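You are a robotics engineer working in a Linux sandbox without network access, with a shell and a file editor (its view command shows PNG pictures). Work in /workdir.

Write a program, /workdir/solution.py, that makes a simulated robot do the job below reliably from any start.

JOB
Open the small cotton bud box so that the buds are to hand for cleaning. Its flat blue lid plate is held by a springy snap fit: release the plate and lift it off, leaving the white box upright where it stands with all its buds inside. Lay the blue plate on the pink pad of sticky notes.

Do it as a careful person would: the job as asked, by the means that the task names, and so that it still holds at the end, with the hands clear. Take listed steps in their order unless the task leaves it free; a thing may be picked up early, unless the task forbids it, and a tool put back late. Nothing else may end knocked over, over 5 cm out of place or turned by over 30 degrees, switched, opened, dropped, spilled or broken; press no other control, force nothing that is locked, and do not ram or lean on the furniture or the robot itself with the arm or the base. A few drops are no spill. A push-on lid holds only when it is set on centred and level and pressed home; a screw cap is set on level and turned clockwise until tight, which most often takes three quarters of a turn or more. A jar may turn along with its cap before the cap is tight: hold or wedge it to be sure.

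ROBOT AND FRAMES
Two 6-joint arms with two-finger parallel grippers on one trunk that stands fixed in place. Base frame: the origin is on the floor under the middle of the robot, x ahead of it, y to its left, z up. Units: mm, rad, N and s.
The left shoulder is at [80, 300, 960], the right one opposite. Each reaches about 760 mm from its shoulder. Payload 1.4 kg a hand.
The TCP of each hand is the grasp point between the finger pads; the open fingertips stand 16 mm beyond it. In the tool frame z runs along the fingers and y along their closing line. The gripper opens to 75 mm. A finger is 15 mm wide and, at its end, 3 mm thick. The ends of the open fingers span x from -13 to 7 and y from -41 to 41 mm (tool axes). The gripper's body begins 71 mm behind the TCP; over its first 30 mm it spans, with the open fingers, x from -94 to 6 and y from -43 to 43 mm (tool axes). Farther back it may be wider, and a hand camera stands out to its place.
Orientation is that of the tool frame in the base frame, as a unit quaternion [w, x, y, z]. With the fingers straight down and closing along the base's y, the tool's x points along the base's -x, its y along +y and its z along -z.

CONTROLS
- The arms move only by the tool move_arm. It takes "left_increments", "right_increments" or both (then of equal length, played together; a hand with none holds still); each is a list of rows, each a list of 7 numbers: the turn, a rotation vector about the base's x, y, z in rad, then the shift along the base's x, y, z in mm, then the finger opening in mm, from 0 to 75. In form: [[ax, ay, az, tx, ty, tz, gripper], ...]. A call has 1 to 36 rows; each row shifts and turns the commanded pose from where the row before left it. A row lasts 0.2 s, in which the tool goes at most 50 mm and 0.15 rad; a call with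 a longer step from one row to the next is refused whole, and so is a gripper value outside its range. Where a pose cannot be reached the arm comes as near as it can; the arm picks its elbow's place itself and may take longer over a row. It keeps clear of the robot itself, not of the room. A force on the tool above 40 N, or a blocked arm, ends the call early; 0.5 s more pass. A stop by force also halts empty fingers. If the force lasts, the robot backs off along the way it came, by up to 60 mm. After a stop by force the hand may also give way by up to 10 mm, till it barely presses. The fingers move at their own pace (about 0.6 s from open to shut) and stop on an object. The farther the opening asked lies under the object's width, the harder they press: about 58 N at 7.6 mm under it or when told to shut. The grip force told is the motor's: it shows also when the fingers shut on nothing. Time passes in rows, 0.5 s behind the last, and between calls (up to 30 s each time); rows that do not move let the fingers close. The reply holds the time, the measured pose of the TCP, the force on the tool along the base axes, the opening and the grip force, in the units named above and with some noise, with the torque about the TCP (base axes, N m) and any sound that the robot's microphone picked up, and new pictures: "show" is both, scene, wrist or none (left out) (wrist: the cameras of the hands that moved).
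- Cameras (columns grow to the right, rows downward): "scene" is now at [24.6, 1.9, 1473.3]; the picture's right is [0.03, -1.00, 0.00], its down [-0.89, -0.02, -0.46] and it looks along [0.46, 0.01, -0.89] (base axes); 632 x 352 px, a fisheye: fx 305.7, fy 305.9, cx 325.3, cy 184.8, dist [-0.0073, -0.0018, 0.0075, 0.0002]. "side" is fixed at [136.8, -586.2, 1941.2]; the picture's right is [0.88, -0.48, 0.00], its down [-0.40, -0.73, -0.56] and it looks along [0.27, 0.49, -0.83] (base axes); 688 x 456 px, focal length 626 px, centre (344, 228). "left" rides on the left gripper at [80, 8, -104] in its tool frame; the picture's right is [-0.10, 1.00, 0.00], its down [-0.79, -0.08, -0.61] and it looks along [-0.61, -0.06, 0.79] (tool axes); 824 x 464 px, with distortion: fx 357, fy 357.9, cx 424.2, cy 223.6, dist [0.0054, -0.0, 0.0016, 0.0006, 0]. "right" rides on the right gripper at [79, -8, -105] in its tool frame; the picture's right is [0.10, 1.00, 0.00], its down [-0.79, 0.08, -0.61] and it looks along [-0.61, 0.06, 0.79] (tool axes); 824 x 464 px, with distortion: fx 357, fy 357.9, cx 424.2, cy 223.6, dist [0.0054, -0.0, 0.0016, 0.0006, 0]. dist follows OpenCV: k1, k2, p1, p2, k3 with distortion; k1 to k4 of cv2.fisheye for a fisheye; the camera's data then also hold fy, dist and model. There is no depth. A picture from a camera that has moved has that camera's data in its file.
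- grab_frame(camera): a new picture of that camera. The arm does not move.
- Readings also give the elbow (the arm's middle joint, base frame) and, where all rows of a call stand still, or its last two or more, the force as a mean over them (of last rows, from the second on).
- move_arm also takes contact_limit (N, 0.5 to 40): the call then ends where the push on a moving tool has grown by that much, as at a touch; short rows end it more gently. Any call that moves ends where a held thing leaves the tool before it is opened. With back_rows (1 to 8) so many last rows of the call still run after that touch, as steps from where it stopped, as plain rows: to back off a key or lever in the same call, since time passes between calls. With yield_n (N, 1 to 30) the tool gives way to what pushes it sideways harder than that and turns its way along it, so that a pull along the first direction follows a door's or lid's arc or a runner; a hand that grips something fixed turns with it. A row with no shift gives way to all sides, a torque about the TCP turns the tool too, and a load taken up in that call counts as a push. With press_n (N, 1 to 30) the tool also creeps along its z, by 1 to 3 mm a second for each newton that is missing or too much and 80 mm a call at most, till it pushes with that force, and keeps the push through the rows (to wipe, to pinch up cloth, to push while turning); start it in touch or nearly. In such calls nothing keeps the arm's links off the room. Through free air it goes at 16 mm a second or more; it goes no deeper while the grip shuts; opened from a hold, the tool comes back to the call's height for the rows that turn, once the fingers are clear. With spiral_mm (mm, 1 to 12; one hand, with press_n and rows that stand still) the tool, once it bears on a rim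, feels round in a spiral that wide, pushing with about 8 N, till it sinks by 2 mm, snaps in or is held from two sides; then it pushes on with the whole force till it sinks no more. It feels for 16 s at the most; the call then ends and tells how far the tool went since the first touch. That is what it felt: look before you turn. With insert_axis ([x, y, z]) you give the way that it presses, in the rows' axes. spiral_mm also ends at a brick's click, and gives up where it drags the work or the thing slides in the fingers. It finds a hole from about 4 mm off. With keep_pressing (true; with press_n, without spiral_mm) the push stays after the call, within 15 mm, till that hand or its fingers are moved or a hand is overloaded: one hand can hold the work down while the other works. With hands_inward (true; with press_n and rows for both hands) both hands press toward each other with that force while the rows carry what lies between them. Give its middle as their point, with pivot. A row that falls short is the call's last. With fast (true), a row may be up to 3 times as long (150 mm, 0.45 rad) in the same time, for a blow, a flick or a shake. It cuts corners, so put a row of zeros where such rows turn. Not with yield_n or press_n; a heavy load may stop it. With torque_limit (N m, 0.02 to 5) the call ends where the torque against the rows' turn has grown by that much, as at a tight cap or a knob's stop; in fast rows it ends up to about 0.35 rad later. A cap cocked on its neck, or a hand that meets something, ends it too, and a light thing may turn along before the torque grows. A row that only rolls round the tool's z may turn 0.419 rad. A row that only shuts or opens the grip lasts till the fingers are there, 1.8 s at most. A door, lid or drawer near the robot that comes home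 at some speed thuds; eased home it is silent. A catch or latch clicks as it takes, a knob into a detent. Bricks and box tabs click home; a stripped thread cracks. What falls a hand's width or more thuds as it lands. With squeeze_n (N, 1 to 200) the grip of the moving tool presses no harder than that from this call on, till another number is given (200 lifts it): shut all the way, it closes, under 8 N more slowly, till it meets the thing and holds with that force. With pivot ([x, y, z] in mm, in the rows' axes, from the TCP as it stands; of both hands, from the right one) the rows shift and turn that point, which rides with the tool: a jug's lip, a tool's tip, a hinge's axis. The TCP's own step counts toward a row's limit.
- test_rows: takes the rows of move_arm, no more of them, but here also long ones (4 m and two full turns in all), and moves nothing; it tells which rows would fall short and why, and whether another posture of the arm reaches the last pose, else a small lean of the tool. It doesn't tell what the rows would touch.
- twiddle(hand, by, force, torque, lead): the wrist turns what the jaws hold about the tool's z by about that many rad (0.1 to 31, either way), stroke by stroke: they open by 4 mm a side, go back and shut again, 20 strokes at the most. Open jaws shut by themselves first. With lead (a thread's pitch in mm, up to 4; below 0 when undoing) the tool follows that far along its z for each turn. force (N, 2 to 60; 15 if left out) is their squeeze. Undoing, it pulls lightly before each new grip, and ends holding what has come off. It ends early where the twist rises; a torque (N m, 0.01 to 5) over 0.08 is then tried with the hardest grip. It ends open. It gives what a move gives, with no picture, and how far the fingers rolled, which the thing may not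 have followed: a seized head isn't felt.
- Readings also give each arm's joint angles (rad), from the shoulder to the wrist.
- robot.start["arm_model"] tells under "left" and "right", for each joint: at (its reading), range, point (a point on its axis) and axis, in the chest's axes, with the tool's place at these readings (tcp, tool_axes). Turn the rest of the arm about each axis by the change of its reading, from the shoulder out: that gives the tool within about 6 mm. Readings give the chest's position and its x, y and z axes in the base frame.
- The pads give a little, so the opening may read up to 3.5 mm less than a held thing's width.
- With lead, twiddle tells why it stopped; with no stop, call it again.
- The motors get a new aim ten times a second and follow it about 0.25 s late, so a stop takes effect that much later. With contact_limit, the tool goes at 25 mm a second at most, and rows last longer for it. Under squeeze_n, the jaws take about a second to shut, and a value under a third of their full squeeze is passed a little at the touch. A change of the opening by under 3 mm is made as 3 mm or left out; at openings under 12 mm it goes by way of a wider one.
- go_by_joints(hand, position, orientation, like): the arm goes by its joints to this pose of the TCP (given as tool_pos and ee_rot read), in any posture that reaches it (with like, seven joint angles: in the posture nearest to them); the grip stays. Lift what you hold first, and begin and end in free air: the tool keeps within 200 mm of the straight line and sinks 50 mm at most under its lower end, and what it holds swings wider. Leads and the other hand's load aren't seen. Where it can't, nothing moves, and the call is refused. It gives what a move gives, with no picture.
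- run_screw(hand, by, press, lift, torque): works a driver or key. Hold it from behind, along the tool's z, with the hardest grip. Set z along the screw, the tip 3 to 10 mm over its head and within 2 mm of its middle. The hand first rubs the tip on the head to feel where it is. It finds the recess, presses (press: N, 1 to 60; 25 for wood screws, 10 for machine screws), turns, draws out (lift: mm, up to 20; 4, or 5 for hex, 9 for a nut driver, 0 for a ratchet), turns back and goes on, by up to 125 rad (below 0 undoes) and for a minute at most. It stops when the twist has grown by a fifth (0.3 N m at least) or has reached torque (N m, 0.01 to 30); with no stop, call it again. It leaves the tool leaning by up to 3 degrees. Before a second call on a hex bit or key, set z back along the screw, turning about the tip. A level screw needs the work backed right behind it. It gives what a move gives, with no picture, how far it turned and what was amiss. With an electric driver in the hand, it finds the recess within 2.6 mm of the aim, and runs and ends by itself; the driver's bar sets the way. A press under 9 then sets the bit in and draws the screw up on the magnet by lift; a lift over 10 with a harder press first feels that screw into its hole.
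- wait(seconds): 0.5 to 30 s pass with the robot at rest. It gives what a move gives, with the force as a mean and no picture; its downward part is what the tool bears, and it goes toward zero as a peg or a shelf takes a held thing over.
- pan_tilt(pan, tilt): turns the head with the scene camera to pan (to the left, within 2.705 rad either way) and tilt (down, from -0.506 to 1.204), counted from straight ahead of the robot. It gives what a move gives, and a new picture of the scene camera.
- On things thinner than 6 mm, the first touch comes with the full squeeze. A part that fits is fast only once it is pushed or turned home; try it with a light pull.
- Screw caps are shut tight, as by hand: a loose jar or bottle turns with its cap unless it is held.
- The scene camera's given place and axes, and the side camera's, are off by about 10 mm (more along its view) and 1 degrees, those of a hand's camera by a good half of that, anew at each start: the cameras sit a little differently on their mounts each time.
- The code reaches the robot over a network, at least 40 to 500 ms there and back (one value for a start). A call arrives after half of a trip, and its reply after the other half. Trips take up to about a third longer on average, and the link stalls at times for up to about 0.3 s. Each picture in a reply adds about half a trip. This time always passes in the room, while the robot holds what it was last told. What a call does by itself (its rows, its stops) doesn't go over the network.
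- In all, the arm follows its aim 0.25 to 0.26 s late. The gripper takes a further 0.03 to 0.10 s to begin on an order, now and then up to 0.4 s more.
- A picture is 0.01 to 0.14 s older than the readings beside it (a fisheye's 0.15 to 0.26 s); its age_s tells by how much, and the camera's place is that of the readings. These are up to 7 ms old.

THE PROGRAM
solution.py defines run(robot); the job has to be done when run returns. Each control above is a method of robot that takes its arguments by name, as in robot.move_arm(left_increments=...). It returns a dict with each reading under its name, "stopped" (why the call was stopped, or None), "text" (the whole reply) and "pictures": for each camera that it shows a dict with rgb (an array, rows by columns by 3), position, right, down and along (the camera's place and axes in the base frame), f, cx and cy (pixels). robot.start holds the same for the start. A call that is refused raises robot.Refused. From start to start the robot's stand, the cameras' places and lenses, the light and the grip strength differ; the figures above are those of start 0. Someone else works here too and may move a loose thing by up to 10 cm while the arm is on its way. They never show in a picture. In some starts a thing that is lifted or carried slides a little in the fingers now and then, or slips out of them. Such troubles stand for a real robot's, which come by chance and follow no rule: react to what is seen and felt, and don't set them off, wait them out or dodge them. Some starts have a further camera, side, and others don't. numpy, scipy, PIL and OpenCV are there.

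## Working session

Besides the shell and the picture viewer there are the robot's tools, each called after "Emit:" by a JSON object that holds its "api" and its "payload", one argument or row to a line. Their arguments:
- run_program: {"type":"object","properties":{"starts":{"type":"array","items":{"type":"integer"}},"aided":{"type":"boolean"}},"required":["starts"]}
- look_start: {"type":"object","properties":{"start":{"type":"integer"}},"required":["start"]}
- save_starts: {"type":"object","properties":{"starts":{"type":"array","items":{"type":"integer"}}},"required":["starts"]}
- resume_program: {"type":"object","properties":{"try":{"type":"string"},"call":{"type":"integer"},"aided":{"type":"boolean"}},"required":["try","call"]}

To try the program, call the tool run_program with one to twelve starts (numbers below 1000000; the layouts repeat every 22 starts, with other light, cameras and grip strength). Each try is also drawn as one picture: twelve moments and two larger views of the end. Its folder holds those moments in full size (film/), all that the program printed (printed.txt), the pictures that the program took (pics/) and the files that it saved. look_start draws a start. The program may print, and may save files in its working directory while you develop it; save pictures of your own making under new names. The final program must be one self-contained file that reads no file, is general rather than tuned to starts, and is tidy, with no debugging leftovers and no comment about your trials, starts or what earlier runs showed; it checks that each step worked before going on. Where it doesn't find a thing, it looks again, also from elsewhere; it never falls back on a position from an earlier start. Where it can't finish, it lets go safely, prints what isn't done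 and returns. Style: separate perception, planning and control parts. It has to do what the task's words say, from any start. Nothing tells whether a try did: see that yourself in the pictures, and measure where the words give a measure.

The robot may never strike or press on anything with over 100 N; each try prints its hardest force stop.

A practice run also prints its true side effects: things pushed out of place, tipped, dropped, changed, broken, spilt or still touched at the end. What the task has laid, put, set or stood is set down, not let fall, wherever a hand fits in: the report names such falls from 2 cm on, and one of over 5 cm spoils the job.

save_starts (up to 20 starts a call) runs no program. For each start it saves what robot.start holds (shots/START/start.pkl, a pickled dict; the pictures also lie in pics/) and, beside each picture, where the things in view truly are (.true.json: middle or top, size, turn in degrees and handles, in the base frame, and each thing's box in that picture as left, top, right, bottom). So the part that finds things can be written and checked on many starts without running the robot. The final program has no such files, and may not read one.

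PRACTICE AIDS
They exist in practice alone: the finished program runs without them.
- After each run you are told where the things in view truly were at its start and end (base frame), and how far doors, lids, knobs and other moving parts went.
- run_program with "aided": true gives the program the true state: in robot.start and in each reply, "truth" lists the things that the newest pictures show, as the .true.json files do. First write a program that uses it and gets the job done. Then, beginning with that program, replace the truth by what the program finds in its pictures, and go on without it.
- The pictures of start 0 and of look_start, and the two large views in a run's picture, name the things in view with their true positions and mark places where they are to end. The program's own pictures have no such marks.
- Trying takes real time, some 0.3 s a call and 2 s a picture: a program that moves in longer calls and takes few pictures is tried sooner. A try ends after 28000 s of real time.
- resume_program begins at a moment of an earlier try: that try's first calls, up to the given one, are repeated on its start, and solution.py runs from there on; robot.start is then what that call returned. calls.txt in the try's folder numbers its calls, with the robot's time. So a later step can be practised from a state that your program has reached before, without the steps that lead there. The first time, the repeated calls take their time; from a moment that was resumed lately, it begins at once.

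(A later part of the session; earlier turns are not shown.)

Emit:
{"api": "run_program", "payload": {
  "starts": [69,70,71,72,73,74,75,76,77,78,79,80],
  "aided": false
}}

```text
start 69: the program ran to its end; ended at 180 s after 101 calls; force stops 0; side effects: none; picture: runs/062_start69/film.png
truly, at the start (base frame, mm): cotton bud box middle [680.0, 70.0, 921.0], turned 0.0 degrees; black USB plug middle [543.0, 243.0, 804.0], turned -59.0 degrees; black USB lead middle [568.0, 411.0, 802.0]; sticky notes middle [530.0, 70.0, 805.0], turned 0.0 degrees; second white USB plug middle [644.0, 489.0, 804.0], turned -23.0 degrees; white USB lead middle [524.0, 605.0, 809.0]; toner tub lid middle [680.0, 70.0, 907.0], turned 0.0 degrees; cotton bud box lid middle [680.0, 70.0, 932.0], turned 0.0 degrees; beige toner tub middle [680.0, 70.0, 853.0], turned 0.0 degrees; inspection lamp middle [600.0, 623.0, 955.0], turned 20.0 degrees; second black USB plug middle [786.0, 334.0, 804.0], turned -42.0 degrees; dark grey laptop middle [564.0, 280.0, 521.0], turned -90.0 degrees; black laptop lid middle [568.0, 242.0, 510.0], turned to -0.0 degrees (shut 0.0, open 135.0); black laptop middle [568.0, 242.0, 497.0], turned -91.0 degrees
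truly, at the end (base frame, mm): cotton bud box middle [682.0, 78.0, 921.0], turned 1.0 degrees; toner tub lid middle [680.0, 72.0, 907.0], turned 0.0 degrees; black USB plug middle [543.0, 243.0, 804.0], turned -59.0 degrees; cotton bud box lid middle [544.0, 75.0, 812.0], turned 1.0 degrees; beige toner tub middle [680.0, 72.0, 853.0], turned 0.0 degrees; sticky notes middle [530.0, 70.0, 805.0], turned 0.0 degrees; black USB lead middle [568.0, 411.0, 802.0]; second black USB plug middle [786.0, 334.0, 804.0], turned -42.0 degrees; pen pot middle [860.0, 250.0, 849.0], turned 0.0 degrees; second white USB plug middle [644.0, 489.0, 804.0], turned -23.0 degrees; inspection lamp middle [600.0, 623.0, 955.0], turned 20.0 degrees
truly, parts that move: black laptop lid turns from 0 (shut) to 135 (open) degrees: -0 at the start, -0 to -0 on the way, -0 at the end
Done: the box is open and its plate lies on the pad.

start 70: the program ran to its end; ended at 172 s after 98 calls; force stops 0; side effects: none; picture: runs/062_start70/film.png
truly, at the start (base frame, mm): cotton bud box middle [730.0, 20.0, 921.0], turned 0.0 degrees; black USB plug middle [593.0, 193.0, 804.0], turned -59.0 degrees; black USB lead middle [618.0, 361.0, 802.0]; inspection lamp switch middle [580.0, 540.0, 822.0], turned to 0.0 degrees (shut 0.0, open 14.0); white USB lead middle [574.0, 555.0, 809.0]; second white USB plug middle [694.0, 439.0, 804.0], turned -23.0 degrees; sticky notes middle [580.0, 20.0, 805.0], turned 0.0 degrees; inspection lamp middle [650.0, 573.0, 955.0], turned 20.0 degrees; dark grey laptop lid middle [715.0, 229.0, 627.0], turned to 92.0 degrees (shut 0.0, open 135.0); dark grey laptop middle [614.0, 230.0, 521.0], turned -90.0 degrees; toner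 tub lid middle [730.0, 20.0, 907.0], turned 0.0 degrees; cotton bud box lid middle [730.0, 20.0, 932.0], turned 0.0 degrees; beige toner tub middle [730.0, 20.0, 853.0], turned 0.0 degrees; second black USB plug middle [836.0, 284.0, 804.0], turned -42.0 degrees; black laptop lid middle [618.0, 192.0, 510.0], turned to -0.0 degrees (shut 0.0, open 135.0)
truly, at the end (base frame, mm): cotton bud box middle [730.0, 19.0, 921.0], turned 1.0 degrees; black USB plug middle [593.0, 193.0, 804.0], turned -59.0 degrees; black USB lead middle [618.0, 361.0, 802.0]; toner tub lid middle [729.0, 20.0, 907.0], turned 0.0 degrees; cotton bud box lid middle [578.0, 18.0, 812.0], turned 0.0 degrees; sticky notes middle [586.0, 19.0, 805.0], turned -2.0 degrees; beige toner tub middle [729.0, 20.0, 853.0], turned 0.0 degrees; second white USB plug middle [694.0, 439.0, 804.0], turned -23.0 degrees; second black USB plug middle [836.0, 284.0, 804.0], turned -42.0 degrees; inspection lamp middle [650.0, 573.0, 955.0], turned 20.0 degrees; pen pot middle [910.0, 200.0, 849.0], turned 0.0 degrees; white USB lead middle [574.0, 555.0, 809.0]
truly, parts that move: inspection lamp switch turns from 0 (shut) to 14 (open) degrees: 0 at the start, 0 to 0 on the way, 0 at the end; dark grey laptop lid turns from 0 (shut) to 135 (open) degrees: 92 at the start, 92 to 92 on the way, 92 at the end; black laptop lid turns from 0 (shut) to 135 (open) degrees: -0 at the start, -0 to -0 on the way, -0 at the end
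Done: the box is open and its plate lies on the pad.

start 71: the program ran to its end; ended at 127 s after 96 calls; force stops 0; side effects: none; picture: runs/062_start71/film.png
truly, at the start (base frame, mm): cotton bud box middle [680.0, 20.0, 921.0], turned 0.0 degrees; black USB plug middle [543.0, 193.0, 804.0], turned -59.0 degrees; black USB lead middle [568.0, 361.0, 802.0]; inspection lamp switch middle [530.0, 540.0, 822.0], turned to 0.0 degrees (shut 0.0, open 14.0); second white USB plug middle [644.0, 439.0, 804.0], turned -23.0 degrees; white USB lead middle [524.0, 555.0, 809.0]; sticky notes middle [530.0, 20.0, 805.0], turned 0.0 degrees; inspection lamp middle [600.0, 573.0, 955.0], turned 20.0 degrees; second black USB plug middle [786.0, 284.0, 804.0], turned -42.0 degrees; toner tub lid middle [680.0, 20.0, 907.0], turned 0.0 degrees; beige toner tub middle [680.0, 20.0, 853.0], turned 0.0 degrees; cotton bud box lid middle [680.0, 20.0, 932.0], turned 0.0 degrees; dark grey laptop middle [564.0, 230.0, 521.0], turned -90.0 degrees; black laptop lid middle [568.0, 192.0, 510.0], turned to -0.0 degrees (shut 0.0, open 135.0); black laptop middle [568.0, 192.0, 497.0], turned -91.0 degrees
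truly, at the end (base frame, mm): cotton bud box middle [682.0, 20.0, 921.0], turned 0.0 degrees; black USB plug middle [543.0, 193.0, 804.0], turned -59.0 degrees; toner tub lid middle [680.0, 20.0, 907.0], turned 0.0 degrees; black USB lead middle [568.0, 361.0, 802.0]; cotton bud box lid middle [533.0, 19.0, 812.0], turned -1.0 degrees; beige toner tub middle [680.0, 20.0, 853.0], turned 0.0 degrees; sticky notes middle [534.0, 20.0, 805.0], turned -3.0 degrees; second white USB plug middle [644.0, 439.0, 804.0], turned -23.0 degrees; second black USB plug middle [786.0, 284.0, 804.0], turned -42.0 degrees; inspection lamp middle [600.0, 573.0, 955.0], turned 20.0 degrees; pen pot middle [860.0, 200.0, 849.0], turned 0.0 degrees; white USB lead middle [524.0, 555.0, 809.0]
truly, parts that move: inspection lamp switch turns from 0 (shut) to 14 (open) degrees: 0 at the start, 0 to 0 on the way, 0 at the end; black laptop lid turns from 0 (shut) to 135 (open) degrees: -0 at the start, -0 to -0 on the way, -0 at the end; dark grey laptop lid turns from 0 (shut) to 135 (open) degrees: 92 at the start, 92 to 92 on the way, 92 at the end
Done: the box is open and its plate lies on the pad.

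start 72: the program ran to its end; ended at 118 s after 86 calls; force stops 0; side effects: none; picture: runs/062_start72/film.png
truly, at the start (base frame, mm): cotton bud box middle [680.0, 70.0, 921.0], turned 0.0 degrees; black USB plug middle [543.0, 243.0, 804.0], turned -59.0 degrees; black USB lead middle [568.0, 411.0, 802.0]; sticky notes middle [530.0, 70.0, 805.0], turned 0.0 degrees; second white USB plug middle [644.0, 489.0, 804.0], turned -23.0 degrees; inspection lamp switch middle [530.0, 590.0, 822.0], turned to 0.0 degrees (shut 0.0, open 14.0); white USB lead middle [524.0, 605.0, 809.0]; toner tub lid middle [680.0, 70.0, 907.0], turned 0.0 degrees; beige toner tub middle [680.0, 70.0, 853.0], turned 0.0 degrees; cotton bud box lid middle [680.0, 70.0, 932.0], turned 0.0 degrees; inspection lamp middle [600.0, 623.0, 955.0], turned 20.0 degrees; second black USB plug middle [786.0, 334.0, 804.0], turned -42.0 degrees; dark grey laptop middle [564.0, 280.0, 521.0], turned -90.0 degrees; black laptop lid middle [568.0, 242.0, 510.0], turned to -0.0 degrees (shut 0.0, open 135.0); black laptop middle [568.0, 242.0, 497.0], turned -91.0 degrees
truly, at the end (base frame, mm): cotton bud box middle [681.0, 71.0, 921.0], turned 0.0 degrees; toner tub lid middle [679.0, 70.0, 907.0], turned 0.0 degrees; black USB plug middle [543.0, 243.0, 804.0], turned -59.0 degrees; cotton bud box lid middle [523.0, 70.0, 812.0], turned 1.0 degrees; beige toner tub middle [679.0, 70.0, 853.0], turned 0.0 degrees; sticky notes middle [534.0, 70.0, 805.0], turned -2.0 degrees; black USB lead middle [568.0, 411.0, 802.0]; second black USB plug middle [786.0, 334.0, 804.0], turned -42.0 degrees; pen pot middle [860.0, 250.0, 849.0], turned 0.0 degrees; second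 white USB plug middle [644.0, 489.0, 804.0], turned -23.0 degrees; inspection lamp middle [600.0, 623.0, 955.0], turned 20.0 degrees
truly, parts that move: inspection lamp switch turns from 0 (shut) to 14 (open) degrees: 0 at the start, 0 to 0 on the way, 0 at the end; black laptop lid turns from 0 (shut) to 135 (open) degrees: -0 at the start, -0 to -0 on the way, -0 at the end
Done: the box is open and its plate lies on the pad.

start 73: the program ran to its end; ended at 122 s after 92 calls; force stops 0; side effects: none; picture: runs/062_start73/film.png
truly, at the start (base frame, mm): cotton bud box middle [730.0, 20.0, 921.0], turned 0.0 degrees; black USB plug middle [593.0, 193.0, 804.0], turned -59.0 degrees; black USB lead middle [618.0, 361.0, 802.0]; inspection lamp switch middle [580.0, 540.0, 822.0], turned to 0.0 degrees (shut 0.0, open 14.0); white USB lead middle [574.0, 555.0, 809.0]; second white USB plug middle [694.0, 439.0, 804.0], turned -23.0 degrees; sticky notes middle [580.0, 20.0, 805.0], turned 0.0 degrees; inspection lamp middle [650.0, 573.0, 955.0], turned 20.0 degrees; dark grey laptop lid middle [715.0, 229.0, 627.0], turned to 92.0 degrees (shut 0.0, open 135.0); dark grey laptop middle [614.0, 230.0, 521.0], turned -90.0 degrees; toner tub lid middle [730.0, 20.0, 907.0], turned 0.0 degrees; beige toner tub middle [730.0, 20.0, 853.0], turned 0.0 degrees; cotton bud box lid middle [730.0, 20.0, 932.0], turned 0.0 degrees; second black USB plug middle [836.0, 284.0, 804.0], turned -42.0 degrees; black laptop lid middle [618.0, 192.0, 510.0], turned to -0.0 degrees (shut 0.0, open 135.0)
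truly, at the end (base frame, mm): cotton bud box middle [732.0, 20.0, 921.0], turned 0.0 degrees; black USB plug middle [593.0, 193.0, 804.0], turned -59.0 degrees; black USB lead middle [618.0, 361.0, 802.0]; toner tub lid middle [729.0, 20.0, 907.0], turned 0.0 degrees; cotton bud box lid middle [581.0, 17.0, 812.0], turned -1.0 degrees; sticky notes middle [586.0, 21.0, 805.0], turned -2.0 degrees; beige toner tub middle [729.0, 20.0, 853.0], turned 0.0 degrees; second white USB plug middle [694.0, 439.0, 804.0], turned -23.0 degrees; inspection lamp middle [650.0, 573.0, 955.0], turned 20.0 degrees; second black USB plug middle [836.0, 284.0, 804.0], turned -42.0 degrees; white USB lead middle [574.0, 555.0, 809.0]; pen pot middle [910.0, 200.0, 849.0], turned 0.0 degrees
truly, parts that move: inspection lamp switch turns from 0 (shut) to 14 (open) degrees: 0 at the start, 0 to 0 on the way, 0 at the end; dark grey laptop lid turns from 0 (shut) to 135 (open) degrees: 92 at the start, 92 to 92 on the way, 92 at the end; black laptop lid turns from 0 (shut) to 135 (open) degrees: -0 at the start, -0 to -0 on the way, -0 at the end
Done: the box is open and its plate lies on the pad.

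start 74: the program ran to its end; ended at 133 s after 91 calls; force stops 0; side effects: none; picture: runs/062_start74/film.png
truly, at the start (base frame, mm): cotton bud box middle [680.0, 20.0, 921.0], turned 0.0 degrees; black USB plug middle [543.0, 193.0, 804.0], turned -59.0 degrees; black USB lead middle [568.0, 361.0, 802.0]; inspection lamp switch middle [530.0, 540.0, 822.0], turned to 0.0 degrees (shut 0.0, open 14.0); second white USB plug middle [644.0, 439.0, 804.0], turned -23.0 degrees; white USB lead middle [524.0, 555.0, 809.0]; sticky notes middle [530.0, 20.0, 805.0], turned 0.0 degrees; inspection lamp middle [600.0, 573.0, 955.0], turned 20.0 degrees; second black USB plug middle [786.0, 284.0, 804.0], turned -42.0 degrees; toner tub lid middle [680.0, 20.0, 907.0], turned 0.0 degrees; beige toner tub middle [680.0, 20.0, 853.0], turned 0.0 degrees; cotton bud box lid middle [680.0, 20.0, 932.0], turned 0.0 degrees; dark grey laptop middle [564.0, 230.0, 521.0], turned -90.0 degrees; black laptop lid middle [568.0, 192.0, 510.0], turned to -0.0 degrees (shut 0.0, open 135.0); black laptop middle [568.0, 192.0, 497.0], turned -91.0 degrees
truly, at the end (base frame, mm): cotton bud box middle [683.0, 24.0, 921.0], turned 5.0 degrees; black USB plug middle [543.0, 193.0, 804.0], turned -59.0 degrees; toner tub lid middle [680.0, 20.0, 907.0], turned 0.0 degrees; black USB lead middle [568.0, 361.0, 802.0]; cotton bud box lid middle [529.0, 20.0, 812.0], turned -2.0 degrees; beige toner tub middle [680.0, 20.0, 853.0], turned 0.0 degrees; sticky notes middle [536.0, 18.0, 805.0], turned 2.0 degrees; second white USB plug middle [644.0, 439.0, 804.0], turned -23.0 degrees; second black USB plug middle [786.0, 284.0, 804.0], turned -42.0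 degrees; inspection lamp middle [600.0, 573.0, 955.0], turned 20.0 degrees; pen pot middle [860.0, 200.0, 849.0], turned 0.0 degrees; white USB lead middle [524.0, 555.0, 809.0]
truly, parts that move: inspection lamp switch turns from 0 (shut) to 14 (open) degrees: 0 at the start, 0 to 0 on the way, 0 at the end; black laptop lid turns from 0 (shut) to 135 (open) degrees: -0 at the start, -0 to -0 on the way, -0 at the end
Done: the box is open and its plate lies on the pad.

start 75: the program ran to its end; ended at 132 s after 94 calls; force stops 0; side effects: none; picture: runs/062_start75/film.png
truly, at the start (base frame, mm): cotton bud box middle [680.0, 70.0, 921.0], turned 0.0 degrees; black USB plug middle [543.0, 243.0, 804.0], turned -59.0 degrees; black USB lead middle [568.0, 411.0, 802.0]; sticky notes middle [530.0, 70.0, 805.0], turned 0.0 degrees; second white USB plug middle [644.0, 489.0, 804.0], turned -23.0 degrees; white USB lead middle [524.0, 605.0, 809.0]; toner tub lid middle [680.0, 70.0, 907.0], turned 0.0 degrees; cotton bud box lid middle [680.0, 70.0, 932.0], turned 0.0 degrees; beige toner tub middle [680.0, 70.0, 853.0], turned 0.0 degrees; inspection lamp middle [600.0, 623.0, 955.0], turned 20.0 degrees; second black USB plug middle [786.0, 334.0, 804.0], turned -42.0 degrees; dark grey laptop middle [564.0, 280.0, 521.0], turned -90.0 degrees; black laptop lid middle [568.0, 242.0, 510.0], turned to -0.0 degrees (shut 0.0, open 135.0); black laptop middle [568.0, 242.0, 497.0], turned -91.0 degrees
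truly, at the end (base frame, mm): cotton bud box middle [681.0, 74.0, 921.0], turned 3.0 degrees; toner tub lid middle [680.0, 70.0, 907.0], turned 0.0 degrees; black USB plug middle [543.0, 243.0, 804.0], turned -59.0 degrees; cotton bud box lid middle [529.0, 68.0, 812.0], turned 1.0 degrees; beige toner tub middle [680.0, 70.0, 853.0], turned 0.0 degrees; sticky notes middle [534.0, 70.0, 805.0], turned -2.0 degrees; black USB lead middle [568.0, 411.0, 802.0]; second black USB plug middle [786.0, 334.0, 804.0], turned -42.0 degrees; pen pot middle [860.0, 250.0, 849.0], turned 0.0 degrees; second white USB plug middle [644.0, 489.0, 804.0], turned -23.0 degrees; inspection lamp middle [600.0, 623.0, 955.0], turned 20.0 degrees
truly, parts that move: black laptop lid turns from 0 (shut) to 135 (open) degrees: -0 at the start, -0 to -0 on the way, -0 at the end
Done: the box is open and its plate lies on the pad.

start 76: the program ran to its end; ended at 146 s after 95 calls; force stops 0; side effects: none; picture: runs/062_start76/film.png
truly, at the start (base frame, mm): cotton bud box middle [730.0, 20.0, 921.0], turned 0.0 degrees; black USB plug middle [593.0, 193.0, 804.0], turned -59.0 degrees; black USB lead middle [618.0, 361.0, 802.0]; inspection lamp switch middle [580.0, 540.0, 822.0], turned to 0.0 degrees (shut 0.0, open 14.0); white USB lead middle [574.0, 555.0, 809.0]; second white USB plug middle [694.0, 439.0, 804.0], turned -23.0 degrees; sticky notes middle [580.0, 20.0, 805.0], turned 0.0 degrees; inspection lamp middle [650.0, 573.0, 955.0], turned 20.0 degrees; dark grey laptop lid middle [715.0, 229.0, 627.0], turned to 92.0 degrees (shut 0.0, open 135.0); dark grey laptop middle [614.0, 230.0, 521.0], turned -90.0 degrees; toner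 tub lid middle [730.0, 20.0, 907.0], turned 0.0 degrees; cotton bud box lid middle [730.0, 20.0, 932.0], turned 0.0 degrees; beige toner tub middle [730.0, 20.0, 853.0], turned 0.0 degrees; second black USB plug middle [836.0, 284.0, 804.0], turned -42.0 degrees; black laptop lid middle [618.0, 192.0, 510.0], turned to -0.0 degrees (shut 0.0, open 135.0)
truly, at the end (base frame, mm): cotton bud box middle [732.0, 20.0, 921.0], turned 0.0 degrees; black USB plug middle [593.0, 193.0, 804.0], turned -59.0 degrees; black USB lead middle [618.0, 361.0, 802.0]; toner tub lid middle [730.0, 19.0, 907.0], turned 0.0 degrees; cotton bud box lid middle [581.0, 17.0, 812.0], turned 0.0 degrees; sticky notes middle [586.0, 17.0, 805.0], turned 1.0 degrees; beige toner tub middle [730.0, 19.0, 853.0], turned 0.0 degrees; second white USB plug middle [694.0, 439.0, 804.0], turned -23.0 degrees; inspection lamp middle [650.0, 573.0, 955.0], turned 20.0 degrees; second black USB plug middle [836.0, 284.0, 804.0], turned -42.0 degrees; inspection lamp switch middle [580.0, 540.0, 822.0], turned to 0.0 degrees (shut 0.0, open 14.0); white USB lead middle [574.0, 555.0, 809.0]; pen pot middle [910.0, 200.0, 849.0], turned 0.0 degrees
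truly, parts that move: inspection lamp switch turns from 0 (shut) to 14 (open) degrees: 0 at the start, 0 to 0 on the way, 0 at the end; dark grey laptop lid turns from 0 (shut) to 135 (open) degrees: 92 at the start, 92 to 92 on the way, 92 at the end; black laptop lid turns from 0 (shut) to 135 (open) degrees: -0 at the start, -0 to -0 on the way, -0 at the end
Done: the box is open and its plate lies on the pad.

start 77: the program ran to its end; ended at 146 s after 94 calls; force stops 0; side effects: none; picture: runs/062_start77/film.png
truly, at the start (base frame, mm): cotton bud box middle [680.0, 20.0, 921.0], turned 0.0 degrees; black USB plug middle [543.0, 193.0, 804.0], turned -59.0 degrees; black USB lead middle [568.0, 361.0, 802.0]; inspection lamp switch middle [530.0, 540.0, 822.0], turned to 0.0 degrees (shut 0.0, open 14.0); second white USB plug middle [644.0, 439.0, 804.0], turned -23.0 degrees; white USB lead middle [524.0, 555.0, 809.0]; sticky notes middle [530.0, 20.0, 805.0], turned 0.0 degrees; inspection lamp middle [600.0, 573.0, 955.0], turned 20.0 degrees; second black USB plug middle [786.0, 284.0, 804.0], turned -42.0 degrees; toner tub lid middle [680.0, 20.0, 907.0], turned 0.0 degrees; cotton bud box lid middle [680.0, 20.0, 932.0], turned 0.0 degrees; beige toner tub middle [680.0, 20.0, 853.0], turned 0.0 degrees; dark grey laptop middle [564.0, 230.0, 521.0], turned -90.0 degrees; black laptop lid middle [568.0, 192.0, 510.0], turned to -0.0 degrees (shut 0.0, open 135.0); black laptop middle [568.0, 192.0, 497.0], turned -91.0 degrees
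truly, at the end (base frame, mm): cotton bud box middle [680.0, 23.0, 921.0], turned 0.0 degrees; black USB plug middle [543.0, 193.0, 804.0], turned -59.0 degrees; toner tub lid middle [680.0, 20.0, 907.0], turned 0.0 degrees; black USB lead middle [568.0, 361.0, 802.0]; cotton bud box lid middle [537.0, 23.0, 812.0], turned -1.0 degrees; beige toner tub middle [680.0, 20.0, 853.0], turned 0.0 degrees; sticky notes middle [530.0, 20.0, 805.0], turned 0.0 degrees; second white USB plug middle [644.0, 439.0, 804.0], turned -23.0 degrees; second black USB plug middle [786.0, 284.0, 804.0], turned -42.0 degrees; inspection lamp middle [600.0, 573.0, 955.0], turned 20.0 degrees; pen pot middle [860.0, 200.0, 849.0], turned 0.0 degrees; white USB lead middle [524.0, 555.0, 809.0]
truly, parts that move: inspection lamp switch turns from 0 (shut) to 14 (open) degrees: 0 at the start, 0 to 0 on the way, 0 at the end; black laptop lid turns from 0 (shut) to 135 (open) degrees: -0 at the start, -0 to -0 on the way, -0 at the end; dark grey laptop lid turns from 0 (shut) to 135 (open) degrees: 92 at the start, 92 to 92 on the way, 92 at the end
Done: the box is open and its plate lies on the pad.

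start 78: the program ran to its end; ended at 114 s after 88 calls; force stops 0; side effects: none; picture: runs/062_start78/film.png
truly, at the start (base frame, mm): cotton bud box middle [730.0, 20.0, 921.0], turned 0.0 degrees; black USB plug middle [593.0, 193.0, 804.0], turned -59.0 degrees; black USB lead middle [618.0, 361.0, 802.0]; inspection lamp switch middle [580.0, 540.0, 822.0], turned to 0.0 degrees (shut 0.0, open 14.0); white USB lead middle [574.0, 555.0, 809.0]; second white USB plug middle [694.0, 439.0, 804.0], turned -23.0 degrees; sticky notes middle [580.0, 20.0, 805.0], turned 0.0 degrees; inspection lamp middle [650.0, 573.0, 955.0], turned 20.0 degrees; dark grey laptop lid middle [715.0, 229.0, 627.0], turned to 92.0 degrees (shut 0.0, open 135.0); dark grey laptop middle [614.0, 230.0, 521.0], turned -90.0 degrees; toner tub lid middle [730.0, 20.0, 907.0], turned 0.0 degrees; beige toner tub middle [730.0, 20.0, 853.0], turned 0.0 degrees; cotton bud box lid middle [730.0, 20.0, 932.0], turned 0.0 degrees; second black USB plug middle [836.0, 284.0, 804.0], turned -42.0 degrees; black laptop lid middle [618.0, 192.0, 510.0], turned to -0.0 degrees (shut 0.0, open 135.0)
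truly, at the end (base frame, mm): cotton bud box middle [731.0, 22.0, 921.0], turned 1.0 degrees; black USB plug middle [593.0, 193.0, 804.0], turned -59.0 degrees; black USB lead middle [618.0, 361.0, 802.0]; toner tub lid middle [730.0, 20.0, 907.0], turned 0.0 degrees; cotton bud box lid middle [578.0, 22.0, 812.0], turned -2.0 degrees; sticky notes middle [585.0, 23.0, 805.0], turned -3.0 degrees; beige toner tub middle [730.0, 20.0, 853.0], turned 0.0 degrees; second white USB plug middle [694.0, 439.0, 804.0], turned -23.0 degrees; inspection lamp middle [650.0, 573.0, 955.0], turned 20.0 degrees; second black USB plug middle [836.0, 284.0, 804.0], turned -42.0 degrees; white USB lead middle [574.0, 555.0, 809.0]; pen pot middle [910.0, 200.0, 849.0], turned 0.0 degrees
truly, parts that move: inspection lamp switch turns from 0 (shut) to 14 (open) degrees: 0 at the start, 0 to 0 on the way, 0 at the end; dark grey laptop lid turns from 0 (shut) to 135 (open) degrees: 92 at the start, 92 to 92 on the way, 92 at the end; black laptop lid turns from 0 (shut) to 135 (open) degrees: -0 at the start, -0 to -0 on the way, -0 at the end
Done: the box is open and its plate lies on the pad.

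start 79: the program ran to its end; ended at 131 s after 94 calls; force stops 0; side effects: none; picture: runs/062_start79/film.png
truly, at the start (base frame, mm): cotton bud box middle [680.0, 20.0, 921.0], turned 0.0 degrees; black USB plug middle [543.0, 193.0, 804.0], turned -59.0 degrees; black USB lead middle [568.0, 361.0, 802.0]; inspection lamp switch middle [530.0, 540.0, 822.0], turned to 0.0 degrees (shut 0.0, open 14.0); second white USB plug middle [644.0, 439.0, 804.0], turned -23.0 degrees; white USB lead middle [524.0, 555.0, 809.0]; sticky notes middle [530.0, 20.0, 805.0], turned 0.0 degrees; inspection lamp middle [600.0, 573.0, 955.0], turned 20.0 degrees; second black USB plug middle [786.0, 284.0, 804.0], turned -42.0 degrees; toner tub lid middle [680.0, 20.0, 907.0], turned 0.0 degrees; beige toner tub middle [680.0, 20.0, 853.0], turned 0.0 degrees; cotton bud box lid middle [680.0, 20.0, 932.0], turned 0.0 degrees; dark grey laptop middle [564.0, 230.0, 521.0], turned -90.0 degrees; black laptop lid middle [568.0, 192.0, 510.0], turned to -0.0 degrees (shut 0.0, open 135.0); black laptop middle [568.0, 192.0, 497.0], turned -91.0 degrees
truly, at the end (base frame, mm): cotton bud box middle [680.0, 22.0, 921.0], turned 0.0 degrees; black USB plug middle [543.0, 193.0, 804.0], turned -59.0 degrees; toner tub lid middle [680.0, 20.0, 907.0], turned 0.0 degrees; black USB lead middle [568.0, 361.0, 802.0]; beige toner tub middle [680.0, 20.0, 853.0], turned 0.0 degrees; cotton bud box lid middle [529.0, 20.0, 812.0], turned 1.0 degrees; sticky notes middle [533.0, 20.0, 805.0], turned -1.0 degrees; second white USB plug middle [644.0, 439.0, 804.0], turned -23.0 degrees; second black USB plug middle [786.0, 284.0, 804.0], turned -42.0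 degrees; inspection lamp middle [600.0, 573.0, 955.0], turned 20.0 degrees; pen pot middle [860.0, 200.0, 849.0], turned 0.0 degrees; white USB lead middle [524.0, 555.0, 809.0]
truly, parts that move: inspection lamp switch turns from 0 (shut) to 14 (open) degrees: 0 at the start, 0 to 0 on the way, 0 at the end; black laptop lid turns from 0 (shut) to 135 (open) degrees: -0 at the start, -0 to -0 on the way, -0 at the end; dark grey laptop lid turns from 0 (shut) to 135 (open) degrees: 92 at the start, 92 to 92 on the way, 92 at the end
Done: the box is open and its plate lies on the pad.

start 80: the program ran to its end; ended at 127 s after 90 calls; force stops 0; side effects: none; picture: runs/062_start80/film.png
truly, at the start (base frame, mm): cotton bud box middle [730.0, 20.0, 921.0], turned 0.0 degrees; black USB plug middle [593.0, 193.0, 804.0], turned -59.0 degrees; black USB lead middle [618.0, 361.0, 802.0]; inspection lamp switch middle [580.0, 540.0, 822.0], turned to 0.0 degrees (shut 0.0, open 14.0); white USB lead middle [574.0, 555.0, 809.0]; second white USB plug middle [694.0, 439.0, 804.0], turned -23.0 degrees; sticky notes middle [580.0, 20.0, 805.0], turned 0.0 degrees; inspection lamp middle [650.0, 573.0, 955.0], turned 20.0 degrees; dark grey laptop lid middle [715.0, 229.0, 627.0], turned to 92.0 degrees (shut 0.0, open 135.0); dark grey laptop middle [614.0, 230.0, 521.0], turned -90.0 degrees; toner tub lid middle [730.0, 20.0, 907.0], turned 0.0 degrees; beige toner tub middle [730.0, 20.0, 853.0], turned 0.0 degrees; cotton bud box lid middle [730.0, 20.0, 932.0], turned 0.0 degrees; second black USB plug middle [836.0, 284.0, 804.0], turned -42.0 degrees; black laptop lid middle [618.0, 192.0, 510.0], turned to -0.0 degrees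 (shut 0.0, open 135.0)
truly, at the end (base frame, mm): cotton bud box middle [732.0, 23.0, 921.0], turned 1.0 degrees; black USB plug middle [593.0, 193.0, 804.0], turned -59.0 degrees; black USB lead middle [618.0, 361.0, 802.0]; toner tub lid middle [730.0, 20.0, 907.0], turned 0.0 degrees; cotton bud box lid middle [577.0, 18.0, 812.0], turned 0.0 degrees; sticky notes middle [585.0, 20.0, 805.0], turned -1.0 degrees; beige toner tub middle [730.0, 20.0, 853.0], turned 0.0 degrees; second white USB plug middle [694.0, 439.0, 804.0], turned -23.0 degrees; second black USB plug middle [836.0, 284.0, 804.0], turned -42.0 degrees; inspection lamp middle [650.0, 573.0, 955.0], turned 20.0 degrees; pen pot middle [910.0, 200.0, 849.0], turned 0.0 degrees; white USB lead middle [574.0, 555.0, 809.0]
truly, parts that move: inspection lamp switch turns from 0 (shut) to 14 (open) degrees: 0 at the start, 0 to 0 on the way, 0 at the end; dark grey laptop lid turns from 0 (shut) to 135 (open) degrees: 92 at the start, 92 to 92 on the way, 92 at the end; black laptop lid turns from 0 (shut) to 135 (open) degrees: -0 at the start, -0 to -0 on the way, -0 at the end
Done: the box is open and its plate lies on the pad.
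```

View /workdir/runs/062_start69/film.png

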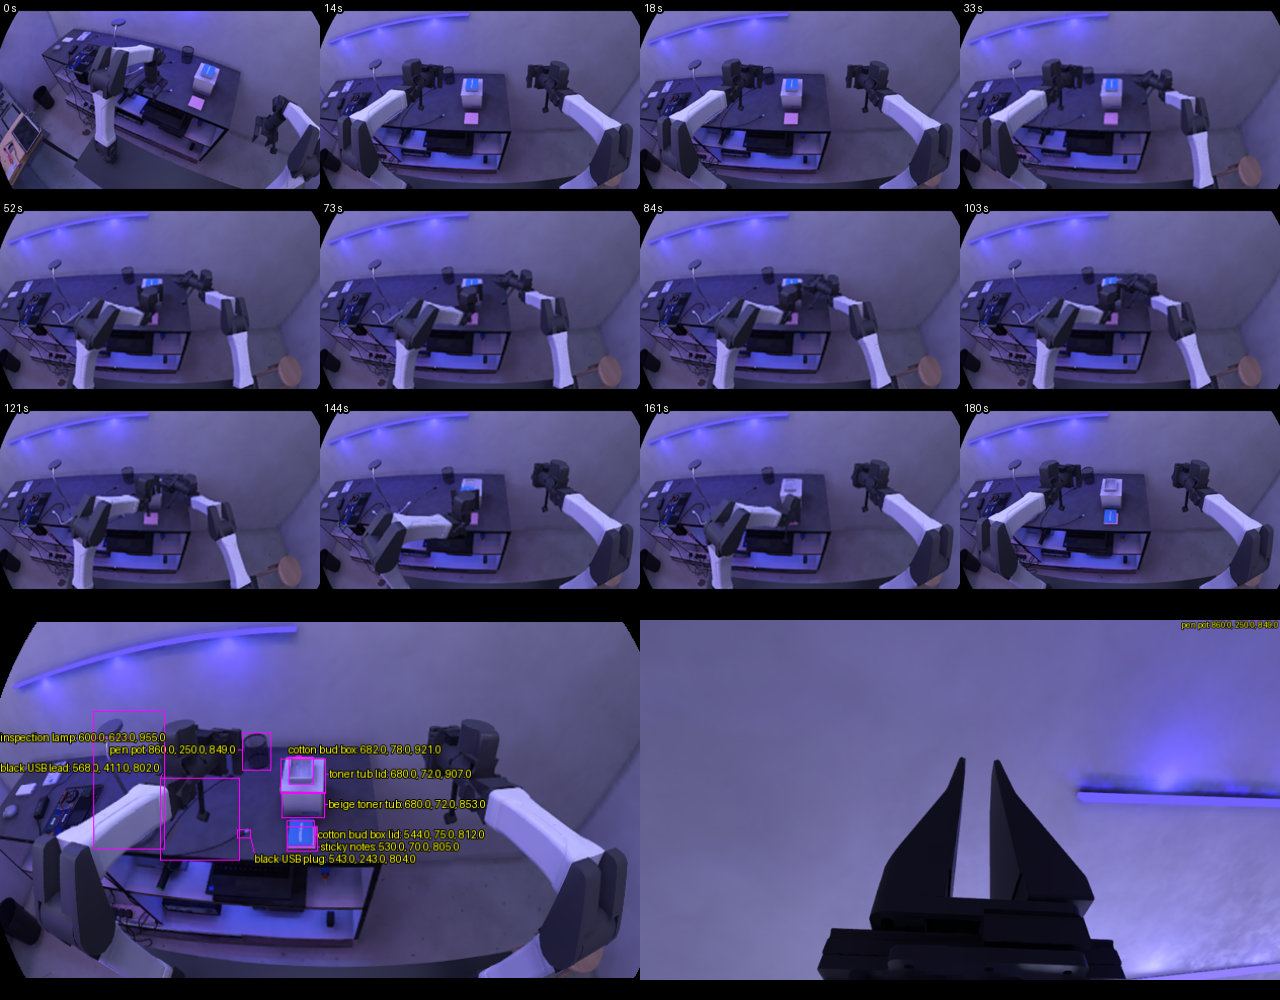

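```bash
cd /workdir && ls runs/062_start69 runs/062_start69/film runs/062_start69/pics; tail -8 runs/062_start69/calls.txt | cut -c1-200
```

```text
runs/062_start69:
calls.txt
film
film.png
pics
printed.txt
solution.py

runs/062_start69/film:
00_0s.png
01_14s.png
02_18s.png
03_33s.png
04_52s.png
05_73s.png
06_84s.png
07_103s.png
08_121s.png
09_144s.png
10_161s.png
11_180s.png

runs/062_start69/pics:
000_left.json
000_left.png
000_right.json
000_right.png
000_scene.json
000_scene.png
000_side.json
000_side.png
003_left.json
003_left.png
008_right.json
008_right.png
010_scene.json
010_scene.png
012_scene.json
012_scene.png
013_scene.json
013_scene.png
015_scene.json
015_scene.png
020_right.json
020_right.png
022_right.json
022_right.png
026_left.json
026_left.png
029_left.json
029_left.png
031_left.json
031_left.png
035_left.json
035_left.png
039_left.json
039_left.png
041_left.json
041_left.png
048_left.json
048_left.png
052_left.json
052_left.png
054_left.json
054_left.png
079_left.json
079_left.png
081_left.json
081_left.png
083_left.json
083_left.png
087_left.json
087_left.png
090_left.json
090_left.png
093_left.json
093_left.png
104_left.json
104_left.png
106_left.json
106_left.png
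109_left.json
109_left.png
120_left.json
120_left.png
121_left.json
121_left.png
94 168.3 s move_arm
95 170.1 s move_arm
96 170.6 s grab_frame
97 171.3 s grab_frame
98 172.7 s move_arm
99 175.1 s move_arm
100 176.8 s move_arm
101 179.9 s move_arm
```

```bash
cd /workdir && python - <<'E'
import glob,json,numpy as np,cv2
from PIL import Image
tiles=[]
for s in range(69,81):
    d=f'runs/062_start{s}'
    f=sorted(glob.glob(d+'/film/*.png'))[-1]
    im=np.array(Image.open(f).convert('RGB'))
    a=im.astype(float)
    b=np.log((a[...,1:].min(2)+12)/(a[...,0]+12)); b=cv2.GaussianBlur(b-np.median(b),(0,0),4)
    H,W=b.shape; m=np.zeros_like(b); m[int(H*.4):int(H*.75),int(W*.4):int(W*.62)]=1
    y,x=np.unravel_index(np.argmax(b*m),b.shape)
    c=im[y-85:y+30,x-40:x+40]
    c=np.clip(c*(230/np.percentile(c,99)),0,255).astype(np.uint8)
    c=cv2.resize(c,None,fx=3.2,fy=3.2,interpolation=cv2.INTER_CUBIC)
    cv2.putText(c,str(s),(4,20),0,0.7,(255,255,0),2); tiles.append(c)
Image.fromarray(np.vstack([np.hstack(tiles[:6]),np.hstack(tiles[6:])])).save('/tmp/ends062.png')
E
cat runs/062_start*/printed.txt | sort | uniq -c; cmp solution.py runs/062_start80/solution.py && echo same
```

```text
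     12 Done: the box is open and its plate lies on the pad.
same
```

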